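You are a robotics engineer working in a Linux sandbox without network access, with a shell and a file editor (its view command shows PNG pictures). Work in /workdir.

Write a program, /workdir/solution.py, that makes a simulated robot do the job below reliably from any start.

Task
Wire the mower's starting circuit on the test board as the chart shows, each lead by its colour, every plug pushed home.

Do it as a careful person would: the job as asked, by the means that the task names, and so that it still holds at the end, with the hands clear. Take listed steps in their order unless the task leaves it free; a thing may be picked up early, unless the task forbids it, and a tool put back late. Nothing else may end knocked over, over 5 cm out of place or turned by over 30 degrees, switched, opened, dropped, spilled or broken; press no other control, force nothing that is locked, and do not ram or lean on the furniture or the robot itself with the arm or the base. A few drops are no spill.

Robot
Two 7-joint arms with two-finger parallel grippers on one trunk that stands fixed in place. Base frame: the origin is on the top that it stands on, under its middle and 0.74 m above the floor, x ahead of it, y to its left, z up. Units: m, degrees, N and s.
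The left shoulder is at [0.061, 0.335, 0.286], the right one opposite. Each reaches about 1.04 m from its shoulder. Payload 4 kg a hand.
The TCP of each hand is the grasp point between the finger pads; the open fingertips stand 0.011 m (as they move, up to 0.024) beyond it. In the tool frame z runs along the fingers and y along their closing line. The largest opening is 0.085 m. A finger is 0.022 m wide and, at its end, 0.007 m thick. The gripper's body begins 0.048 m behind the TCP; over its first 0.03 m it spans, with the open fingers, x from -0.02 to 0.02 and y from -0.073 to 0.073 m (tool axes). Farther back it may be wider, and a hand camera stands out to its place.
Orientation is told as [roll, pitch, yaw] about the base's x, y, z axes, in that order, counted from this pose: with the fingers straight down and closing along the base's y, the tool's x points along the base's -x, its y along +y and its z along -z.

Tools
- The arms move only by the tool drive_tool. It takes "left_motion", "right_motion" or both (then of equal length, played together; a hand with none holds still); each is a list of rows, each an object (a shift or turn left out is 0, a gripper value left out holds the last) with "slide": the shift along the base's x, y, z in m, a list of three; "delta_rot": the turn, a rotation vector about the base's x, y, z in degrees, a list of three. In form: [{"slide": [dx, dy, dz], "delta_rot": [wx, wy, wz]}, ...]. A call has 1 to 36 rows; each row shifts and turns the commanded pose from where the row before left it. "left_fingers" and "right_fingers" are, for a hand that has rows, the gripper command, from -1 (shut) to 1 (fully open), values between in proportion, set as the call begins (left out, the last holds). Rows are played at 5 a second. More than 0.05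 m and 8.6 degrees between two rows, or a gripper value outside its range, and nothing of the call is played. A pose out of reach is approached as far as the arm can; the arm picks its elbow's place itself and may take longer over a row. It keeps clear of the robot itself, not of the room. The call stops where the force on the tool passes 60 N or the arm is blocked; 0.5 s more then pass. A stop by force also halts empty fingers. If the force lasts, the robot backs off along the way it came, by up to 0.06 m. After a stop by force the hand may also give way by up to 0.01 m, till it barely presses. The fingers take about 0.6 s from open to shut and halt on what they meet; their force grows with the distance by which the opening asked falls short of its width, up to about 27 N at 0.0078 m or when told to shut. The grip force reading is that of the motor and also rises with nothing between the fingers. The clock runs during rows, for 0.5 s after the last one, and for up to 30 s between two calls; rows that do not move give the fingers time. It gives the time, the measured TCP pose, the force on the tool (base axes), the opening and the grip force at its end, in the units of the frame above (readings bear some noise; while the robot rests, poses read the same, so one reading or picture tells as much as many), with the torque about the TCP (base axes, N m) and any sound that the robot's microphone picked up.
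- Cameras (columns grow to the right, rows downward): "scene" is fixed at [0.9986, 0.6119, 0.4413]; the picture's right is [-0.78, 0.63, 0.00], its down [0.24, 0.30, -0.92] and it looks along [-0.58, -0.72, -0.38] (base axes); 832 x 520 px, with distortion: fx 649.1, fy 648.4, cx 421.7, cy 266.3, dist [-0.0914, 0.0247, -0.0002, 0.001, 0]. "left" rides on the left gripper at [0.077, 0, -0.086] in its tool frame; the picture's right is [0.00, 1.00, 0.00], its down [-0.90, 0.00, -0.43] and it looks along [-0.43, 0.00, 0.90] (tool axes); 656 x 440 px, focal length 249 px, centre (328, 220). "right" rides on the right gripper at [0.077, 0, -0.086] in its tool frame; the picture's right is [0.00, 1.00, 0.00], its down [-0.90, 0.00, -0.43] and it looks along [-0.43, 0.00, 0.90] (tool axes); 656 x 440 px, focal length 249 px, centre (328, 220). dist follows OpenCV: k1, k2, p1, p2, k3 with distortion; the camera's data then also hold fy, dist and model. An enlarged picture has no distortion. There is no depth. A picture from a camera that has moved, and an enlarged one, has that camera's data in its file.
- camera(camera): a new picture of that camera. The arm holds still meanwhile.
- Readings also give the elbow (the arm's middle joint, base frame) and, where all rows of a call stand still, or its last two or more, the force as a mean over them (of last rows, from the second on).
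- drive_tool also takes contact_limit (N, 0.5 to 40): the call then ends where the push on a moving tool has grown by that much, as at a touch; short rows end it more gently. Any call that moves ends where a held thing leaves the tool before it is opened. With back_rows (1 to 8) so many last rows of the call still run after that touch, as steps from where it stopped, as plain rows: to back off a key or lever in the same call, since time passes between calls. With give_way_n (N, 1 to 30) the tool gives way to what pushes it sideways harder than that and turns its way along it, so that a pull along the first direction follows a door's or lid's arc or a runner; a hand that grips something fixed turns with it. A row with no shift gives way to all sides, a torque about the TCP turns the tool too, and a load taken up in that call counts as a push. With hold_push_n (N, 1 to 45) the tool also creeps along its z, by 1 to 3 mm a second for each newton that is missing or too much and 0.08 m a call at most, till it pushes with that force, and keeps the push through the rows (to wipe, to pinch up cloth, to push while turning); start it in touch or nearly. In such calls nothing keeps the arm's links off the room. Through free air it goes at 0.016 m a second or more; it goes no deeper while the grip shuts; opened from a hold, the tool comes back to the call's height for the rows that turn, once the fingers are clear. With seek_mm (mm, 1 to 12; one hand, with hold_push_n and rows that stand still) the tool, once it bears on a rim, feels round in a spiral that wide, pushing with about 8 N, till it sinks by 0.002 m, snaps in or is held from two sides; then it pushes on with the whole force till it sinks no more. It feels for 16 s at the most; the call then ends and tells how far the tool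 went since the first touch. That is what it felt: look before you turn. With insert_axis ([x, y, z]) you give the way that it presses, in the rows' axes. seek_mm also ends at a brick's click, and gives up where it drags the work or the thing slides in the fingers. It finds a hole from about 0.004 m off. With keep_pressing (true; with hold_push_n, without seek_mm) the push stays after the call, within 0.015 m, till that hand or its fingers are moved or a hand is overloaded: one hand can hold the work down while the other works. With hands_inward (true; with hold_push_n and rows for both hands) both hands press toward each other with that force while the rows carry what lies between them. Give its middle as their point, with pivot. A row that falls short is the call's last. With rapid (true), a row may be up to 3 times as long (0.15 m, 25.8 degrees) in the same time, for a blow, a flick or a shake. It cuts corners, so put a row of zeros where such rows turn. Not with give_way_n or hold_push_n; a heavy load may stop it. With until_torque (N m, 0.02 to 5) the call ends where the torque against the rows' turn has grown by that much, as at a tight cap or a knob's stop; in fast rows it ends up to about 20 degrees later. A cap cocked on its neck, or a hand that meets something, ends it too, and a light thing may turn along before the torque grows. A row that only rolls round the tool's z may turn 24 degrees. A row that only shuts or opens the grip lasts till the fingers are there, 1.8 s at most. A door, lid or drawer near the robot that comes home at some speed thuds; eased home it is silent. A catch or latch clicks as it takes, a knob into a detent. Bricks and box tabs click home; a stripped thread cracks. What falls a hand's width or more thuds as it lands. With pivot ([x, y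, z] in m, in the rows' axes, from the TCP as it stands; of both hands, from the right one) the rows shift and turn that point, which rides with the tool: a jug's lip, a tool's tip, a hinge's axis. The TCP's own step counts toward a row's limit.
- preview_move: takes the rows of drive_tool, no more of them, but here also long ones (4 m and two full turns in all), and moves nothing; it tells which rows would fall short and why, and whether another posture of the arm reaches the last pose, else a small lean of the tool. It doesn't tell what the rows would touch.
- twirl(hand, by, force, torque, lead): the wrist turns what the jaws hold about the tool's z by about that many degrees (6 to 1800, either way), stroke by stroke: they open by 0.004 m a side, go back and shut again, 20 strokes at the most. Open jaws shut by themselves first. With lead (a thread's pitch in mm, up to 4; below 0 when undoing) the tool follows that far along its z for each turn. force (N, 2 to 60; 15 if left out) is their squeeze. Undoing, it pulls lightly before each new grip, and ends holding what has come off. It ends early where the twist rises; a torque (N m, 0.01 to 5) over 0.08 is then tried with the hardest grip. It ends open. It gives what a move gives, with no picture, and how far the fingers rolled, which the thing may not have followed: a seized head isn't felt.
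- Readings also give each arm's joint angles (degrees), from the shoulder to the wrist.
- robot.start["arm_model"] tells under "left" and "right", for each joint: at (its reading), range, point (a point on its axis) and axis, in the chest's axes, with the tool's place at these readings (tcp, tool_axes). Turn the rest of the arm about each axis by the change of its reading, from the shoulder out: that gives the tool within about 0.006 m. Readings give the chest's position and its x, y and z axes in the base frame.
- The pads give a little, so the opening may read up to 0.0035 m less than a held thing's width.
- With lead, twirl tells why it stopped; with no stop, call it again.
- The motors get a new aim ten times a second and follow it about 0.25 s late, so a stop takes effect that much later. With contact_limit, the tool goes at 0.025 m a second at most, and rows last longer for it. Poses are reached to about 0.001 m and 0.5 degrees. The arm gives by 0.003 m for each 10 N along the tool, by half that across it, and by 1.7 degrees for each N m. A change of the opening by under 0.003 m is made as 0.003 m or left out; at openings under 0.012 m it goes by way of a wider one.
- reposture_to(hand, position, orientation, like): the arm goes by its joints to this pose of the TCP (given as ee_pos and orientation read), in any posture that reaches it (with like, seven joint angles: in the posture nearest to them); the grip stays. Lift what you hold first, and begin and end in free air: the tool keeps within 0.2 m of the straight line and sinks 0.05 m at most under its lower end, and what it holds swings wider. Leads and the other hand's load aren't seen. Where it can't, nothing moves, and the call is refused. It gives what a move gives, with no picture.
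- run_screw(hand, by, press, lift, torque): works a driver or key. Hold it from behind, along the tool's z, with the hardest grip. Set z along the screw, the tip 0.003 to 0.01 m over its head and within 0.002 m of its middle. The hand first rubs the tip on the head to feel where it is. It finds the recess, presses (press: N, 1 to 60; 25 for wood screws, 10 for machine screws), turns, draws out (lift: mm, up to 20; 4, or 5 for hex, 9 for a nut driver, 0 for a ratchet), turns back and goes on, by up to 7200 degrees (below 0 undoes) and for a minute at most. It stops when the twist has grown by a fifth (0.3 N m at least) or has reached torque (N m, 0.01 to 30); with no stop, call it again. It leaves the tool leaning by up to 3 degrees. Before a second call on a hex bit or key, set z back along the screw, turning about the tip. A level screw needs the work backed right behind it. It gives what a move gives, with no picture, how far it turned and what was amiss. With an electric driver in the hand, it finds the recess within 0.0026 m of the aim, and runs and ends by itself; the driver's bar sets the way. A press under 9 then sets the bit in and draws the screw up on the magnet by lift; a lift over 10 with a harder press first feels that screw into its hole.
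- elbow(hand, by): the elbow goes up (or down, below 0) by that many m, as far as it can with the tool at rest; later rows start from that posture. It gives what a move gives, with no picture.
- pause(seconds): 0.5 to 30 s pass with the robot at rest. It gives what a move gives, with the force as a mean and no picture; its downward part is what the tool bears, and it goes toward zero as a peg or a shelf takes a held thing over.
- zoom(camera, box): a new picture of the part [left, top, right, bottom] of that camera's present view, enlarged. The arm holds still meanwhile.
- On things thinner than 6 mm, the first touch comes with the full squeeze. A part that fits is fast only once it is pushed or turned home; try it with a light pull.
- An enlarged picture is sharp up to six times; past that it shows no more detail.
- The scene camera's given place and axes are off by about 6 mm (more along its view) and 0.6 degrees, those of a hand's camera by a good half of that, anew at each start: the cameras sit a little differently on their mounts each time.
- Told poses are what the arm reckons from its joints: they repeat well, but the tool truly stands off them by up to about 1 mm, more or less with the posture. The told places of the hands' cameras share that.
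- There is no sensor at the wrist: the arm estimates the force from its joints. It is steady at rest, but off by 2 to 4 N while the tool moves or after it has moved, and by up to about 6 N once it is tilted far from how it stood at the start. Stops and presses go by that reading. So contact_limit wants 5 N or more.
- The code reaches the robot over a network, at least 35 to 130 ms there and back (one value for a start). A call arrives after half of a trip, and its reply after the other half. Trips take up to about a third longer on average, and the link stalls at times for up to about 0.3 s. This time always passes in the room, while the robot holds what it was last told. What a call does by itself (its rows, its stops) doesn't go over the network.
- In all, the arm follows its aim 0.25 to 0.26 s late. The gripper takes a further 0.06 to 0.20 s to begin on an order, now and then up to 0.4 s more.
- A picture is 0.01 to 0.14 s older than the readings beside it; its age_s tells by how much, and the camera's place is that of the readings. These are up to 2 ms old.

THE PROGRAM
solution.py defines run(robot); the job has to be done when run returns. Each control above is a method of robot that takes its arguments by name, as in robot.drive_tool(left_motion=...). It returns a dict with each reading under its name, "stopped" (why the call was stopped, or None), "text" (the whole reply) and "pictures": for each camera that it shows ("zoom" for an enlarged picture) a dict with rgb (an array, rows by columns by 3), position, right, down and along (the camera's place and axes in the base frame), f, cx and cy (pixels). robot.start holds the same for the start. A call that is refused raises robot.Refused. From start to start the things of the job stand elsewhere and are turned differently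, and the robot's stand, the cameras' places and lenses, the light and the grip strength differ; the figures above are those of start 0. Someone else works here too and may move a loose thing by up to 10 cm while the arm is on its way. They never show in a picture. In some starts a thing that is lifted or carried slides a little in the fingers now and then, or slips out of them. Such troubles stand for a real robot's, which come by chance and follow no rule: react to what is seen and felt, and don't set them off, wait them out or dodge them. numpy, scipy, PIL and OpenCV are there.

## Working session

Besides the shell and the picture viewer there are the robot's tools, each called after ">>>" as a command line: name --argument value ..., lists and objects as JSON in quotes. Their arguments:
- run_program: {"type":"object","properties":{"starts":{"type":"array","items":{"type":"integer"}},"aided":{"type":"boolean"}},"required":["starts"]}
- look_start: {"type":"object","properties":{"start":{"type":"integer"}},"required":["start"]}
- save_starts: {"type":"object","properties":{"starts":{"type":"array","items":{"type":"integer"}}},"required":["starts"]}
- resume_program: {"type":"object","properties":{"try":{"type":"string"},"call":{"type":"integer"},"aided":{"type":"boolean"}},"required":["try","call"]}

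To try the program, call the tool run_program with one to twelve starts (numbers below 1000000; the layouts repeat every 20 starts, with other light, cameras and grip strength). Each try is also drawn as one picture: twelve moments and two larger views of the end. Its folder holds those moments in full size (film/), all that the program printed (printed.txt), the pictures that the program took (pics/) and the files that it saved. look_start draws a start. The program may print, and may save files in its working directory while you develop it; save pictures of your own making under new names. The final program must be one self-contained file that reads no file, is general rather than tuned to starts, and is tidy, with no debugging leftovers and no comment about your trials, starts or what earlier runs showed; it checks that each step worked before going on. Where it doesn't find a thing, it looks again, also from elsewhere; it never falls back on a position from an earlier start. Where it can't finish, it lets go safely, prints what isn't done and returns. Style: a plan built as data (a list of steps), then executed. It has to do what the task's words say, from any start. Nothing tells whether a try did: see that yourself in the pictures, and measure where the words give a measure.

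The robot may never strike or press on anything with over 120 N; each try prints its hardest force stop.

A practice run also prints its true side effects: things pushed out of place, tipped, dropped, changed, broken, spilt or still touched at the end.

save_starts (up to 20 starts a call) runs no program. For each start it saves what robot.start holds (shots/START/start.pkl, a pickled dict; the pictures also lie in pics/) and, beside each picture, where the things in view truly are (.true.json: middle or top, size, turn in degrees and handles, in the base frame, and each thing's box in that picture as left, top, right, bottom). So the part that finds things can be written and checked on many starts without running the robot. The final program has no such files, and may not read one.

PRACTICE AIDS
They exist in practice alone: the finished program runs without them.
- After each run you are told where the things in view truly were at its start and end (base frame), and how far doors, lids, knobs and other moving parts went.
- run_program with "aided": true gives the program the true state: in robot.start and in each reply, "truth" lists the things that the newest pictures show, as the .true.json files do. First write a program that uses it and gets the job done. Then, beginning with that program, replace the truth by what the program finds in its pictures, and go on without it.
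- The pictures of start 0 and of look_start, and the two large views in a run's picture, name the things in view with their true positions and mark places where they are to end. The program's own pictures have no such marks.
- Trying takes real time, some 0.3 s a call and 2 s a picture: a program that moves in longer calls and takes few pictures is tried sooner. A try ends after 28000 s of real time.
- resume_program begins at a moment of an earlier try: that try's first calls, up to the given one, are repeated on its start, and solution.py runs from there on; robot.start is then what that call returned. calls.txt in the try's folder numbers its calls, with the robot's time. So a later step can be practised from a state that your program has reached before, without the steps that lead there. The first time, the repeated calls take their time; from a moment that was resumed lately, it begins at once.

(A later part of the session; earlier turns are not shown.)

```bash
cd /workdir; cat src/g_run.py src/d_rig.py src/c_arm.py
```

```text
# ---------------------------------------------------------------------------------------------
# The plan
# ---------------------------------------------------------------------------------------------

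Step = namedtuple("Step", "what action arguments vital", defaults=((), False))
PREPARATION = [
    Step("raise the hands", Job.raise_hands),
    Step("find the board", Job.find_board, vital=True),
    Step("read the chart", Job.study_chart, vital=True),
    *[Step(f"calibrate the {hand} camera", Job.calibrate_camera, (hand,), True) for hand in HANDS],
    Step("survey the table", Job.survey_table, vital=True),
]
ROUND = [  # a step that finds its work done does nothing
    *[Step(f"wire the {colour} lead", Job.wire, (colour,)) for colour in COLOURS],
    *[Step(f"keep the cords off the {hand} arm", Job.dress, (hand,)) for hand in HANDS],
    Step("inspect the plugs", Job.inspect),
]
PLAN = PREPARATION + 3 * ROUND
ENDING = [Step("park the hands", Job.park, vital=True), Step("report", Job.report)]


def perform(job, step):
    """Does the step, a vital one in up to three goes. Tells whether the plan can go on."""
    for _ in range(3 if step.vital else 1):
        try:
            step.action(job, *step.arguments)
            return True
        except Exception as error:
            print(f"Couldn't {step.what}: {error}")
    return not step.vital


def run(robot):
    job = Job(robot)
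    for step in PLAN:
        if not perform(job, step):
            break
    for step in ENDING:
        perform(job, step)
# ---------------------------------------------------------------------------------------------
# Moving and looking
# ---------------------------------------------------------------------------------------------

class Rig:
    """The robot, with what it last told and what is known of its cameras and its room."""

    def __init__(self, robot):
        self.robot, self.told = robot, dict(robot.start)
        self.arms = {hand: Arm(robot.start, hand) for hand in HANDS}
        self.room = Room(self.arms)
        self.mounts = {hand: np.zeros(6) for hand in HANDS}
        self.random = np.random.default_rng(0)
        self.sounds = Counter()  # what the microphone has picked up: plugs snap home and pop out
        self.lenses = {}  # each hand's camera, placed in the tool's frame
        for hand in HANDS:
            picture, (position, rotation) = robot.start["pictures"][hand], self.pose(hand)
            self.lenses[hand] = {**picture, "position": (picture["position"] - position) @ rotation,
                                 **{name: picture[name] @ rotation for name in ("right", "down", "along")}}

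    def call(self, name, **arguments):
        try:
            reply = getattr(self.robot, name)(**arguments)
        except self.robot.Refused as refusal:
            raise Trouble(f"{name} was refused: {refusal}") from refusal
        self.told.update(reply)
        self.sounds.update(sound for sound in ("snap", "pop") if sound in str(reply.get("heard")))
        return reply

    def pose(self, hand):
        turn = Rotation.from_euler("xyz", self.told[f"{hand}_orientation"], degrees=True)
        return np.array(self.told[f"{hand}_ee_pos"]), turn.as_matrix() * [-1, 1, -1]

    def joints(self, hand):
        return np.radians(self.told[f"{hand}_joint angles"])

    def opening(self, hand):
        return self.told[f"{hand}_opening"]

    def force(self, hand):
        return np.array(self.told[f"{hand}_ft_force"])

    # ---- straight moves ----

    def drive(self, hand, poses, step=0.02, opening=None, **options):
        """Moves the tool straight through these poses, by at most step a row."""
        (position, rotation), rows = self.pose(hand), []
        for goal, aim in poses:
            shift, turn = goal - position, Rotation.from_matrix(aim @ rotation.T).as_rotvec(degrees=True)
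            count = int(max(np.linalg.norm(shift) / step, np.linalg.norm(turn) / 7)) + 1
            rows += [{"slide": (shift / count).tolist(), "delta_rot": (turn / count).tolist()}] * count
            position, rotation = goal, aim
        if opening is not None:
            options[f"{hand}_fingers"] = opening / 0.0425 - 1
        for first in range(0, len(rows), 36):
            reply = self.call("drive_tool", **{f"{hand}_motion": rows[first:first + 36]}, **options)
            if reply["stopped"]:
                break
        return reply

    def settle(self, hand, pose):
        """Brings the tool to this pose from above, and makes good what it then misses by."""
        position, rotation = pose
        self.drive(hand, [(position + 0.002 * UP, rotation), pose], step=0.004)
        for _ in range(2):
            if np.linalg.norm(self.pose(hand)[0] - position) > 0.0006:
                self.drive(hand, [pose])
        note("   settle mm", 1000 * (self.pose(hand)[0] - position))

    def shift(self, hand, by, **options):
        position, rotation = self.pose(hand)
        return self.drive(hand, [(position + by, rotation)], **options)

    def nudge(self, hand, by):
        """Shifts the tool's aim, which may lie inside what it presses on, and waits for the force to settle.
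        Tells whether the arm was stopped, which puts its aim back where the tool is."""
        count = min(int(np.linalg.norm(by) / 0.0015) + 1, 33)
        rows = [{"slide": (by / count).tolist()}] * count + [{}] * 3
        return bool(self.call("drive_tool", **{f"{hand}_motion": rows})["stopped"])

    def set_fingers(self, hand, opening):
        return self.call("drive_tool", **{f"{hand}_motion": [{}] * 3, f"{hand}_fingers": opening / 0.0425 - 1})

    def shake_off(self, hand):
        """Turns the fingers down and opens them wide, so that a lead that has caught on them slides off."""
        position, rotation = self.pose(hand)
        down = Rotation.align_vectors(-UP, rotation[:, 2])[0].as_matrix() @ rotation
        for height in (0.0, 0.03, 0.06, 0.1):
            place = position + (rotation - down) @ FINGERTIP + height * UP
            if place[2] > 0.08 and self.room.hand_cost(hand, place, down, hand_balls(WIDE)) < 0.5:
                self.drive(hand, [(position + height * UP, rotation)], contact_limit=12)
                self.drive(hand, [(place, down)], contact_limit=12)
                self.set_fingers(hand, WIDE)
                break
        self.shift(hand, 0.06 * UP, contact_limit=12)
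        self.set_fingers(hand, OPEN)

    # ---- moves by the joints ----

    def hop(self, hand, joints):
        """A short move by the joints."""
        position, rotation, _, _ = self.arms[hand].forward(joints)
        orientation = Rotation.from_matrix(rotation * [-1, 1, -1]).as_euler("xyz", degrees=True)
        reply = self.call("reposture_to", hand=hand, position=position.tolist(), orientation=orientation.tolist(),
                          like=np.degrees(joints).tolist())
        if reply["stopped"]:
            raise Snagged(f"the {hand} arm was held up on its way")
        if np.linalg.norm(self.pose(hand)[0] - position) > 0.01:
            raise Trouble(f"the {hand} arm didn't get there")

    def travel(self, hand, goal):
        """Takes the empty hand to these joint angles by a way that keeps high and clear of things."""
        arm, start, room = self.arms[hand], self.joints(hand), copy.copy(self.room)
        if np.abs(goal - start).max() < DEG:
            return
        room.arms = {name: self.arms[name].capsules(self.joints(name)) for name in HANDS}
        balls, times = hand_balls(self.opening(hand)), np.linspace(0, 1, 51)
        straight, bulge = start + times[:, None] * (goal - start), np.interp(times, [0, 0.12, 0.88, 1], [0, 1, 1, 0])

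        def costs(detours):
            ways = straight + bulge[:, None] * detours[:, None]
            position, rotation, pivots, _ = arm.forward(ways)
            lowest = (carried(position, rotation, balls[:, :3])[..., 2] - balls[:, 3]).min(-1)
            cost = room.hand_cost(hand, position, rotation, balls, 0.03) + 0.2 * arm.strain(ways)
            cost += room.link_cost(hand, arm.shoulder, pivots[..., 3, :], pivots[..., 5, :])
            cost += (np.maximum(0.26 - lowest, 0) / 0.12) ** 2  # the cords arch that high
            cost = np.where(np.cumprod(np.isinf(cost), 1), 3, np.minimum(cost, 1e4))  # a tight start may be left
            return cost.mean(1) + 0.3 * np.linalg.norm(detours, axis=1) + 0.1 * detours.any(1)

        detours = self.random.normal(size=(90, 7)) * self.random.uniform(0, 0.6, (90, 1))
        detours[:5] = np.outer([0, 0.1, 0.2, 0.35, 0.5], [0, -1, 0, 0, 0, 0.5, 0])
        for spread in (0.15, 0.06, 0):
            cost = costs(detours)
            best = detours[np.argsort(cost)[:4]]
            detours = np.r_[best, np.repeat(best, 10, 0) + self.random.normal(size=(40, 7)) * spread]
        if cost.min() > 100:
            raise Trouble(f"no clear way for the {hand} arm")
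        way = straight + bulge[:, None] * best[0]
        corners = way[[0, 6, 44, 50]] if best[0].any() else way[[0, 50]]
        stops = [start]
        for a, b in zip(corners, corners[1:]):
            count = int(np.max(np.abs(b - a) * [1, 1, 1, 1, 0.8, 0.8, 0.4]) / (40 * DEG)) + 1
            stops += list(np.linspace(a, b, count + 1)[1:])
        for last, joints in zip(stops, stops[1:]):
            try:
                self.hop(hand, joints)
            except Snagged:
                self.hop(hand, last)
                self.shake_off(hand)
                raise

    def park(self, hand):
        if np.abs(self.joints(hand) - self.arms[hand].rest).max() > 10 * DEG:
            self.travel(hand, self.arms[hand].rest)

    def go(self, hand, goal):
        """Brings this hand to the joint angles, with the other one out of its way."""
        self.park(other(hand))
        self.travel(hand, goal)

    def rate(self, hand, position, rotation, cost, start=None, effort=0.0):
        """For ways of the tool (poses along the second axis) with costs so far: their costs with the
        arm's share, and the joint angles along each. effort weighs the move from start to the first pose."""
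        arm, chosen = self.arms[hand], np.isfinite(cost)
        cost, result = cost.copy(), np.zeros(position.shape[:2] + (7,))
        if not chosen.any():
            return cost, result
        joints, elbow, wrist = arm.postures(position[chosen], rotation[chosen])
        toll = arm.strain(joints) + np.tile(self.room.link_cost(hand, arm.shoulder, elbow, wrist) + 0.3 * SWIVELS ** 2, 2)
        toll /= np.sqrt(position.shape[1])
        total, links = toll[:, 0], []
        if start is not None:
            total = total + effort * np.linalg.norm((joints[:, 0] - start) * JOINT_WEIGHTS, axis=-1)
        for k in range(1, position.shape[1]):
            change = joints[:, k, :, None] - joints[:, k - 1, None]
            steps = total[:, None] + 0.5 * ((change * JOINT_WEIGHTS) ** 2).sum(-1)
            steps[np.abs(change).max(-1) > 70 * DEG] = np.inf
            links.append(steps.argmin(-1))
            total = steps.min(-1) + toll[:, k]
        rows, picks = np.arange(len(total)), [total.argmin(1)]
        for link in links[::-1]:
            picks.insert(0, link[rows, picks[0]])
        cost[chosen] += total.min(1)
        result[chosen] = joints[rows[:, None], np.arange(len(picks)), np.array(picks).T]
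        return cost, result

    # ---- pictures ----

    def lens_shows(self, hand, points):
        """Which of the points the hand's camera would show now."""
        (position, rotation), lens = self.pose(hand), View(self.lenses[hand], self.mounts[hand])
        lens.cover_with(hand_balls(self.opening(hand)))
        return lens.shows((points - position) @ rotation)

    def picture(self, hand, points=None, margin=0.0):
        """A picture from the hand's camera; with points, one enlarged on them and a margin in metres."""
        if points is None:
            picture = self.call("camera", camera=hand)["pictures"][hand]
        else:
            position, rotation = self.pose(hand)
            lens, local = View(self.lenses[hand], self.mounts[hand]), (np.atleast_2d(points) - position) @ rotation
            pixels = np.clip(lens.project(local), 0, lens.size)
            margin = margin * lens.focal[0] / np.linalg.norm(local.mean(0) - lens.eye)
            size = lens.size * np.clip(((np.ptp(pixels, axis=0) + 2 * margin) / lens.size).max(), 1 / 6, 1)
            corner = np.clip((pixels.min(0) + pixels.max(0) - size) / 2, 0, lens.size - size)
            picture = self.call("zoom", camera=hand, box=np.r_[corner, corner + size].tolist())["pictures"]["zoom"]
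        (position, rotation), lens = self.pose(hand), self.lenses[hand]  # the camera is placed as the tool is told
        picture = {**picture, "position": position + rotation @ lens["position"],
                   **{name: rotation @ lens[name] for name in ("right", "down", "along")}}
        view, balls = View(picture, self.mounts[hand]), hand_balls(self.opening(hand))
        balls[:, :3] = carried(position, rotation, balls[:, :3])
        links = self.room.posts + [link for name in HANDS for link in self.arms[name].capsules(self.joints(name))[:2]]
        view.cover_with(np.concatenate([balls] + [np.linspace([*a, r], [*b, r], 16) for a, b, r in links]))
        return view

    def look_at(self, points, distance, hands=HANDS, toward=UP, unlike=()):
        """Puts a hand's camera where it sees the points from about that far and from that side, turned
        well away from the rotations in unlike. Tells which hand."""
        slants = np.r_[[[0, 0]], grid(np.radians([15, 30, 45]), np.arange(8) * 45 * DEG)]
        slant, side, roll = np.c_[np.repeat(slants, 12, 0), np.tile(np.arange(12) * 30 * DEG, len(slants))].T
        facing = spin(2, bearing(toward)) @ spin(1, np.arccos(toward[2])) @ spin(2, side) @ spin(1, slant)
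        rotation = facing @ spin(2, roll - side) @ spin(1, -10 * DEG) @ DOWNWARD  # the fingers hide the picture's foot
        eyes = points.mean(0) + distance * facing[..., 2]
        base = 2.5 * slant ** 2
        if self.room.board is not None:
            base += 4 * np.array([hidden_by_board(self.room.board, eye, points).mean() for eye in eyes])
        for earlier in unlike:
            base += 3 * np.maximum(1.5 - Rotation.from_matrix(rotation @ earlier.T).magnitude(), 0)
        sights, options = points + np.linspace(0.15, 0.9, 8)[:, None, None, None] * (eyes[:, None] - points), []
        for hand in hands:
            lens, balls = View(self.lenses[hand], self.mounts[hand]), hand_balls(self.opening(hand))
            position = eyes - turned(rotation, lens.eye)
            pixels = lens.project((points - position[:, None]) @ rotation)
            cost = base + 4 * np.mean(~lens.inside(pixels, 8) | (pixels[..., 1] > 0.54 * lens.size[1]), 1)
            hidden = (self.room.tall_things(sights, hand) < 0.012).any(0)
            cost += 5 * hidden.mean(1)
            cost += self.room.hand_cost(hand, position, rotation, balls, 0.04)
            cost += (np.maximum(0.2 - position[:, 2], 0) / 0.05) ** 2
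            cost, joints = self.rate(hand, position[:, None], rotation[:, None], cost, self.joints(hand), 0.25)
            for i in cheapest(cost, 60):
                own = [segment_distance(sights[:, i], a, b) < r + 0.012 for a, b, r in self.arms[hand].capsules(joints[i, 0])[:2]]
                options.append((cost[i] + 5 * np.mean(np.any(own, (0, 1)) & ~hidden[i]), hand, joints[i, 0]))
        if not options:
            raise Trouble("no arm can look there")
        _, hand, joints = min(options, key=lambda option: option[0])
        self.go(hand, joints)
        return hand


# ---------------------------------------------------------------------------------------------
# The arms and the room they move in
# ---------------------------------------------------------------------------------------------

SWIVELS = span(75 * DEG, 15 * DEG)  # the elbow's places round the line from shoulder to wrist
JOINT_WEIGHTS = np.array([1.0, 1.0, 0.7, 1.0, 0.5, 0.7, 0.3])
REST = np.radians([70, 15, 0, 70, 0, 95, 0])  # high up and out to the arm's own side
FINGERTIP, PAD_HALF = np.array([0.0, 0.0, 0.024]), 0.011
DOWNWARD = np.diag([1.0, -1.0, -1.0])  # the tool's axes with the fingers down and the camera toward x


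def hand_balls(opening):
    """Balls that fill the hand, as rows of x, y, z and radius in the tool's frame."""
    gap = opening / 2
    paired = [(0.007, gap + 0.004, 0.019, 0.005), (-0.007, gap + 0.004, 0.019, 0.005),
              (0, gap + 0.003, 0.003, 0.012), (0, gap + 0.004, -0.012, 0.013), (0, gap + 0.016, -0.032, 0.019),
              (0, 0.049, -0.058, 0.02), (0, 0.051, -0.08, 0.02), (0, 0.02, -0.07, 0.025), (0, 0.02, -0.095, 0.027),
              (0.057, 0.03, -0.158, 0.026)]
    single = [(-0.043, 0, -0.095, 0.02), (-0.043, 0, -0.115, 0.02), (0.05, 0, -0.11, 0.02), (0.081, 0, -0.102, 0.023),
              (0.057, 0, -0.158, 0.026), (0, 0, -0.125, 0.044), (0, 0, -0.16, 0.048), (0, 0, -0.21, 0.052),
              (0, 0, -0.26, 0.052), (0, 0, -0.31, 0.056)]
    return np.concatenate([paired, np.multiply(paired, [1, -1, 1, 1]), single])


def carried(position, rotation, points):
    """Points of the tool's frame in the base frame, for one or many poses of the tool."""
    return position[..., None, :] + points @ transposed(rotation)


def crowding(clearance, wanted):
    """The cost of having less clearance than wanted; none at all is ruled out."""
    return np.where(clearance < 0, np.inf, (np.maximum(wanted - clearance, 0) / wanted) ** 2)


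def cheapest(costs, count):
    """The indices of the few least costs that are finite."""
    order = np.argsort(costs)[:count]
    return order[np.isfinite(costs[order])]


class Arm:
    """An arm's joints, from the robot's own model."""

    def __init__(self, start, hand):
        model, chest, middle = start["arm_model"][hand], np.array(start["chest axes"]), start["chest position"]
        self.at, self.limits = np.radians(model["at"]), np.radians(model["range"]).T
        self.limits[0, 3] = 12 * DEG  # an arm stretched further can't be steered
        self.pivots, self.axes = model["point"] @ chest + middle, unit(model["axis"] @ chest)
        self.tcp, self.tool = model["tcp"] @ chest + middle, (model["tool_axes"] @ chest).T
        tcp, _, pivots, axes = self.forward(np.zeros(7))
        self.signs = np.sign(axes.sum(1))
        self.shoulder = np.r_[pivots[0, :2], pivots[1, 2]]
        self.upper, self.fore, self.wrist = np.diff(np.r_[pivots[1::2, 2], tcp[2]])
        self.offsets = np.diff(pivots[[0, 2, 4], 1])
        self.rest = REST * self.signs * [np.sign(self.shoulder[1]), 1, 1, 1, 1, 1, 1]

    def forward(self, joints):
        """The tool's position and rotation and the joints' pivots and axes at these joint angles."""
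        rotation, shift, pivots, axes = np.eye(3), np.zeros(joints.shape[:-1] + (3,)), [], []
        for i in range(7):
            pivots.append(rotation @ self.pivots[i] + shift)
            axes.append(rotation @ self.axes[i] + 0 * shift)
            turn = Rotation.from_rotvec(np.reshape(joints[..., i] - self.at[i], (-1, 1)) * self.axes[i])
            rotation = rotation @ turn.as_matrix().reshape(joints.shape[:-1] + (3, 3))
            shift = pivots[-1] - rotation @ self.pivots[i]
        return rotation @ self.tcp + shift, rotation @ self.tool, np.stack(pivots, -2), np.stack(axes, -2)

    def postures(self, position, rotation):
        """For each tool pose, the joint angles, elbow and wrist for every swivel and both flips of the wrist."""
        aim = way = (position - self.wrist * rotation[..., 2] - self.shoulder)[..., None, :]
        for _ in range(3):
            reach = np.linalg.norm(way, axis=-1, keepdims=True)
            along = way / reach
            above = unit(UP - along * along[..., 2:])
            outward = np.cos(SWIVELS)[:, None] * above + np.sin(SWIVELS)[:, None] * np.cross(along, above)
            cosine = np.clip((self.upper ** 2 + reach ** 2 - self.fore ** 2) / (2 * self.upper * reach), -1, 1)
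            upper = cosine * along + np.sqrt(1 - cosine ** 2) * outward
            side = np.where((upper * aim)[..., :2].sum(-1) < 0, -1, 1)
            angles = [bearing(upper * side[..., None]), side * np.arccos(np.clip(upper[..., 2], -1, 1))]
            first = spin(2, angles[0]) @ spin(1, angles[1])
            fore = turned(transposed(first), unit(way - self.upper * upper))
            angles += [bearing(fore), np.arccos(fore[..., 2])]
            second = first @ spin(2, angles[2]) @ spin(1, angles[3])
            way = aim - self.offsets[0] * first[..., 1] - self.offsets[1] * second[..., 1]
        rest = transposed(second) @ (rotation * [-1, -1, 1])[..., None, :, :]
        angles += [bearing(rest[..., 2]), np.arccos(np.clip(rest[..., 2, 2], -1, 1)),
                   np.arctan2(rest[..., 2, 1], -rest[..., 2, 0])]
        joints = np.stack(angles, -1)
        flipped = wrap(joints * [1, 1, 1, 1, 1, -1, 1] + [0, 0, 0, 0, np.pi, 0, np.pi])
        joints = np.concatenate([joints, flipped], -2) * self.signs
        return joints, self.shoulder + self.upper * upper, self.shoulder + aim

    def strain(self, joints):
        """The cost of joint angles near their limits."""
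        margin = np.minimum(joints - self.limits[0], self.limits[1] - joints)
        return crowding(margin - 3 * DEG, 15 * DEG).sum(-1)

    def capsules(self, joints):
        """The arm above its shoulder as capsules: one end, the other, radius."""
        tcp, _, pivots, _ = self.forward(joints)
        return [(pivots[1], pivots[3], 0.06), (pivots[3], pivots[5], 0.06), (pivots[5], tcp, 0.1)]


class Room:
    """What the arms have to keep clear of."""

    def __init__(self, arms):
        self.board = self.chart = None
        self.plugged = set()  # the sockets that hold a plug
        self.posts = [(arm.shoulder * [1, 1, 0], arm.shoulder, 0.05) for arm in arms.values()]
        self.posts += [(np.zeros(3), np.array([-0.2, 0, 1.0]), 0.035), (np.zeros(3), np.array([0.04, 0, 0.08]), 0.05)]
        self.arms = {hand: arm.capsules(arm.rest) for hand, arm in arms.items()}

    def socket(self, name):
        return placed(self.board, SOCKETS[name])

    def tall_things(self, points, hand, own_base=True):
        """The distance from the robot's other parts, from the chart and from the unseen room behind the robot."""
        posts = [post for name, post in zip(HANDS + (None, None), self.posts) if own_base or name != hand]
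        posts += self.arms[other(hand)]
        distance = np.min([segment_distance(points, a, b) - radius for a, b, radius in posts], 0)
        distance = np.minimum(distance, box_distance(points, (-9, -9, -9), (-0.07, 9, 0.27)))
        if self.chart is not None:
            local = relative(self.chart, points)
            top = CHART_HEIGHT * np.sin(CHART_SLOPE)
            body = box_distance(local, (-CHART_DEPTH, -CHART_HALF_WIDTH, -9), (0, CHART_HALF_WIDTH, top))
            face = local[..., 0] * np.sin(CHART_SLOPE) + local[..., 2] * np.cos(CHART_SLOPE)
            distance = np.minimum(distance, np.maximum(body, face) - 0.005)
        return distance

    def in_sight(self, view, hand, points):
        """Which of the points the picture shows with neither the board, the chart nor the robot before them."""
        seen = view.shows(points)
        shown = points[seen]
        sights = shown + np.array([0, 0.04, 0.1, 0.2, 0.35, 0.5, 0.65])[:, None, None] * (view.eye - shown)
        seen[seen] = ~hidden_by_board(self.board, view.eye, shown) & (self.tall_things(sights, hand) > 0).all(0)
        return seen

    def low_things(self, points):
        """The distance from the board and the plugs in it, with the rise of their cords."""
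        distance = np.full(points.shape[:-1], 0.05)
        if self.board is not None:
            local = relative(self.board, points)
            near = (np.abs(local) < [0.2, 0.3, 0.26]).all(-1)
            local = local[near]
            distances = [box_distance(local, low, high) for low, high, _ in BOARD_BOXES]
            for name in self.plugged:
                foot = np.array(SOCKETS[name])
                distances.append(segment_distance(local, foot, foot + UP * 0.055) - 0.007)
            distance[near] = np.minimum(np.min(distances, 0), 0.05)
        return distance

    def hand_cost(self, hand, position, rotation, balls, wanted=0.015):
        """The cost of the hand's nearness to things, at each of the tool's poses."""
        centres, radii = carried(position, rotation, balls[:, :3]), balls[:, 3]
        low = np.minimum(self.low_things(centres), np.where(radii > 0.015, centres[..., 2], 1)) - radii
        low = np.where(low + radii < 0.05, low, 1)
        tall = self.tall_things(centres, hand) - radii
        return crowding(low.min(-1), wanted) + crowding(tall.min(-1), 0.04)

    def link_cost(self, hand, shoulder, elbow, wrist):
        """The cost of the upper arm's and the forearm's nearness to things."""
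        points = [shoulder + t * (elbow - shoulder) for t in (0.6, 1.0)]
        points += [elbow + t * (wrist - elbow) for t in (0.25, 0.5, 0.75)]
        points = np.stack(points, -2)
        clearance = np.minimum(self.tall_things(points, hand, own_base=False), points[..., 2] - 0.15)
        return crowding(clearance.min(-1) - 0.055, 0.05)


def other(hand):
    return HANDS[1 - HANDS.index(hand)]
```

```bash
cd /workdir; cat w/sum.sh w/mv.sh; ls runs | tail -30; cat src/z_dev.py | head -120
```

```text
#!/bin/bash
# compact story of a run
grep -E "== wire|\] move|TROUBLE|SEATED|peck|in\?|pressed|pinch|SHAKE|REFUSED" $1/notes.txt | sed -E 's/^\[([0-9]+) t[0-9]+\] +/\1 /' | python3 -c "
import sys,re
for l in sys.stdin:
    c,r=l.strip().split(' ',1)
    if r.startswith('=='): print('\n'+r,end='')
    elif r.startswith('move'):
        a,b=[eval(x) for x in re.findall(r'\[[^]]*\]',r)]; print(f'\n {c} {r.split()[1][0]} {r.split()[2]} ({a[5]:.0f},{a[6]:.0f},{a[7]*1000:.0f})'+(f' lay {b[:2]} {b[3]:.0f}' if b[4]<60 else f' dir {b[3]:.0f}'),end='')
    elif r.startswith('peck'): print(' p%.1f'%float(r.split()[-1]),end='')
    elif r.startswith('in?'): s=r.split(); print(f' in({s[1][0]},{float(s[2]):.1f},{float(s[-1]):.0f})',end='')
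    elif r.startswith('pressed'): s=r.split(); print(f' P{s[1]}{s[2][0]}',end='')
    elif r.startswith('pinch'): print(f' n{float(r.split()[1])*1000:.1f}',end='')
    else: print(f' | {c} '+r.replace('TROUBLE','!').replace('SEATED ','').replace('.','')[:70],end='')
print()"
#!/bin/bash
awk -v a=$2 -v b=$3 '$1>=a && $1<=b' $1/moves.txt | sed -E 's/q\[[^]]*\]//; s/\{?"(left|right) joints allow[^]]*\]//; s/ t[0-9.]+ / /; s/stopped( in row [0-9]+)? \([a-z]+ hand\)://; s/; the commanded pose[^{,]*//; s/, as far along.*call//' | cut -c1-${4:-170}
026_start416
027_start416
028_start414
029_start414
030_start416
031_start418
032_start418
033_start435
033_start438
033_start503
033_start507
034_start435
035_start435
036_start435
037_start435
038_start600
038_start606
039_start435
040_start600
040_start606
040_start705
040_start707
040_start709
040_start711
040_start714
040_start715
040_start716
040_start717
040_start718
040_start719


# ======== development hooks ========
import pickle, os, time as _time, traceback
np.set_printoptions(precision=4, suppress=True, linewidth=250, legacy="1.25")
DEV_LIMIT = 8
DEV = {"calls": 0, "log": [], "time": 0.0, "tag": "", "truth": {}, "found": []}


def _fmt(x):
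    if isinstance(x, (float, np.floating)):
        return f"{x:.4g}"
    return str(x)


def note(*a):
    with open("notes.txt", "a") as f:
        f.write(f"[{DEV['calls']} t{DEV['time']:.0f}] " + " ".join(_fmt(x) for x in a) + "\n")


_call = Rig.call


def _logged(self, name, **arguments):
    DEV["calls"] += 1
    try:
        reply = _call(self, name, **arguments)
    except Trouble as e:
        note("REFUSED", name, str(e)[:300])
        raise
    DEV["time"] = reply.get("time", DEV["time"])
    hand = arguments.get("hand") or arguments.get("camera") or ("left" if "left_motion" in arguments else "right")
    if reply.get("pictures"):
        DEV["truth"] = reply.get("truth") or []
        import inspect
        tag = "/".join(f.function for f in inspect.stack()[1:4] if f.function not in ("picture", "<listcomp>"))
        pic = list(reply["pictures"].values())[0]
        entry = dict(call=DEV["calls"], tag=tag, hand=hand, picture=pic, truth=reply.get("truth"), board=self.room.board,
                     mount=self.mounts.get(hand), pose=self.pose(hand) if hand != "scene" else None,
                     opening=self.opening(hand) if hand != "scene" else None, extra=DEV["tag"])
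        if hand != "scene":
            p, R = self.pose(hand); lens = self.lenses[hand]
            pic = {**pic, "position": p + R @ lens["position"], **{n: R @ lens[n] for n in ("right", "down", "along")}}
        entry["picture"] = {**pic, "rgb": cv2.imencode(".png", np.asarray(pic["rgb"]))[1]}
        with open("log.pkl", "ab") as f:
            pickle.dump(entry, f)
    else:
        with open("moves.txt", "a") as f:
            like = np.round(np.array(arguments["like"]) - reply[hand + "_joint angles"]) if "like" in arguments else ""
            extra = {k: v for k, v in reply.items() if not k.startswith(("left_", "right_", "chest")) and k not in ("text", "pictures", "truth", "time", "stopped")}
            f.write(f"{DEV['calls']} t{DEV['time']} {name[:5]} {hand} {reply.get(hand+'_ee_pos')} {reply.get(hand+'_orientation')} F{reply.get(hand+'_ft_force')} op {reply.get(hand+'_opening')} {reply.get(hand+'_finger_force')} q{reply.get(hand+'_joint angles')} {like} {reply['stopped'] or ''} {extra or ''}\n")
    return reply


Rig.call = _logged


def checkpoint(job, name):
    robot, job.rig.robot = job.rig.robot, None
    stations, job.stations = job.stations, []
    with open(f"state_{DEV['calls']}.pkl", "wb") as f:
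        pickle.dump((name, _plain(job)), f)
    job.rig.robot, job.stations = robot, stations


def _plain(job):
    rig = dict(job.rig.__dict__)
    rig["told"] = {k: v for k, v in rig["told"].items() if k != "pictures"}
    rig["arms"] = {h: a.__dict__ for h, a in rig["arms"].items()}
    rig["room"] = rig["room"].__dict__
    d = {**{k: v for k, v in job.__dict__.items() if k not in ("rig", "room")}, "rig": rig}
    d["table"] = job.table and {**job.table.__dict__, "points": None}
    d["sightings"] = {c: [tuple(p) for p in v] for c, v in job.sightings.items()}
    return d


def revive(path, robot=None):
    name, d = pickle.load(open(path, "rb"))
    def make(cls, fields):
        o = cls.__new__(cls); o.__dict__.update(fields); return o
    rig = make(Rig, d["rig"])
    rig.arms = {h: make(Arm, a) for h, a in rig.arms.items()}
    rig.room, rig.robot = make(Room, rig.room), robot
    if not isinstance(rig.__dict__.get("sounds"), Counter): rig.sounds = Counter()
    d.setdefault("layouts", Counter())
    if "outcomes" not in d:
        d["outcomes"] = {n: "unsure" if n in d.get("doubted", ()) else "home" if n in rig.room.plugged else "gone" for n in SOCKETS}
    d.setdefault("inspected", False); d.setdefault("blocked", set())
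    if d.get("table"):
        table = Table(d["table"]["board"]); table.__dict__.update({k: v for k, v in d["table"].items() if v is not None}); d["table"] = table
    d["sightings"] = {c: [Plug(*p) for p in v] for c, v in (d.get("sightings") or {}).items()} if isinstance(d.get("sightings"), dict) else {}
    return name, make(Job, {**d, "rig": rig, "room": rig.room})


def run(robot):
    first = 0
    if robot.start["time"] < 1:
        job = Job(robot)
    else:
        path = open("/workdir/resume.txt").read().strip()
        first, job = revive(path, robot)
        DEV["base"] = sum(job.failures.values())
        DEV["calls"] = int(path.split("_")[-1][:-4])
        if os.path.exists("/workdir/exp.py"):
            try:
                exec(open("/workdir/exp.py").read(), {**globals(), "job": job, "rig": job.rig, "room": job.room})
            except Exception:
                print(traceback.format_exc()[-1200:])
            return
    for i, (what, step, arguments, vital) in enumerate(PLAN + ENDING):
        if i < first:
            continue
        DEV["step"] = i
        checkpoint(job, i)
        t, c = _time.time(), DEV["calls"]
        if i < 13 or i >= len(PLAN): note("==", what)
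        try:
            step(job, *arguments)
        except Trouble as e:
            print("TROUBLE in", what, e); note("TROUBLE", e)
```

```bash
cd /workdir; for r in runs/040*; do echo "=== $r"; grep -E "^\S*\s*(move|TROUBLE|SHAKE|Couldn|Not done|All four)|move |TROUBLE|SHAKE|Couldn|Not done|All four" $r/printed.txt | cut -c1-170; done | head -330
```

```text
=== runs/040_start600
All four leads are wired as the chart shows.
=== runs/040_start606
TROUBLE in wire the yellow lead it took too many attempts
=== runs/040_start705
TROUBLE in wire the blue lead it took too many attempts
All four leads are wired as the chart shows.
=== runs/040_start707
TROUBLE in wire the blue lead it took too many attempts
=== runs/040_start709
All four leads are wired as the chart shows.
=== runs/040_start711
TROUBLE in wire the blue lead it took too many attempts
=== runs/040_start714
TROUBLE in wire the blue lead it took too many attempts
=== runs/040_start715
TROUBLE in wire the red lead it took too many attempts
All four leads are wired as the chart shows.
=== runs/040_start716
=== runs/040_start717
=== runs/040_start718
All four leads are wired as the chart shows.
=== runs/040_start719
All four leads are wired as the chart shows.
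```

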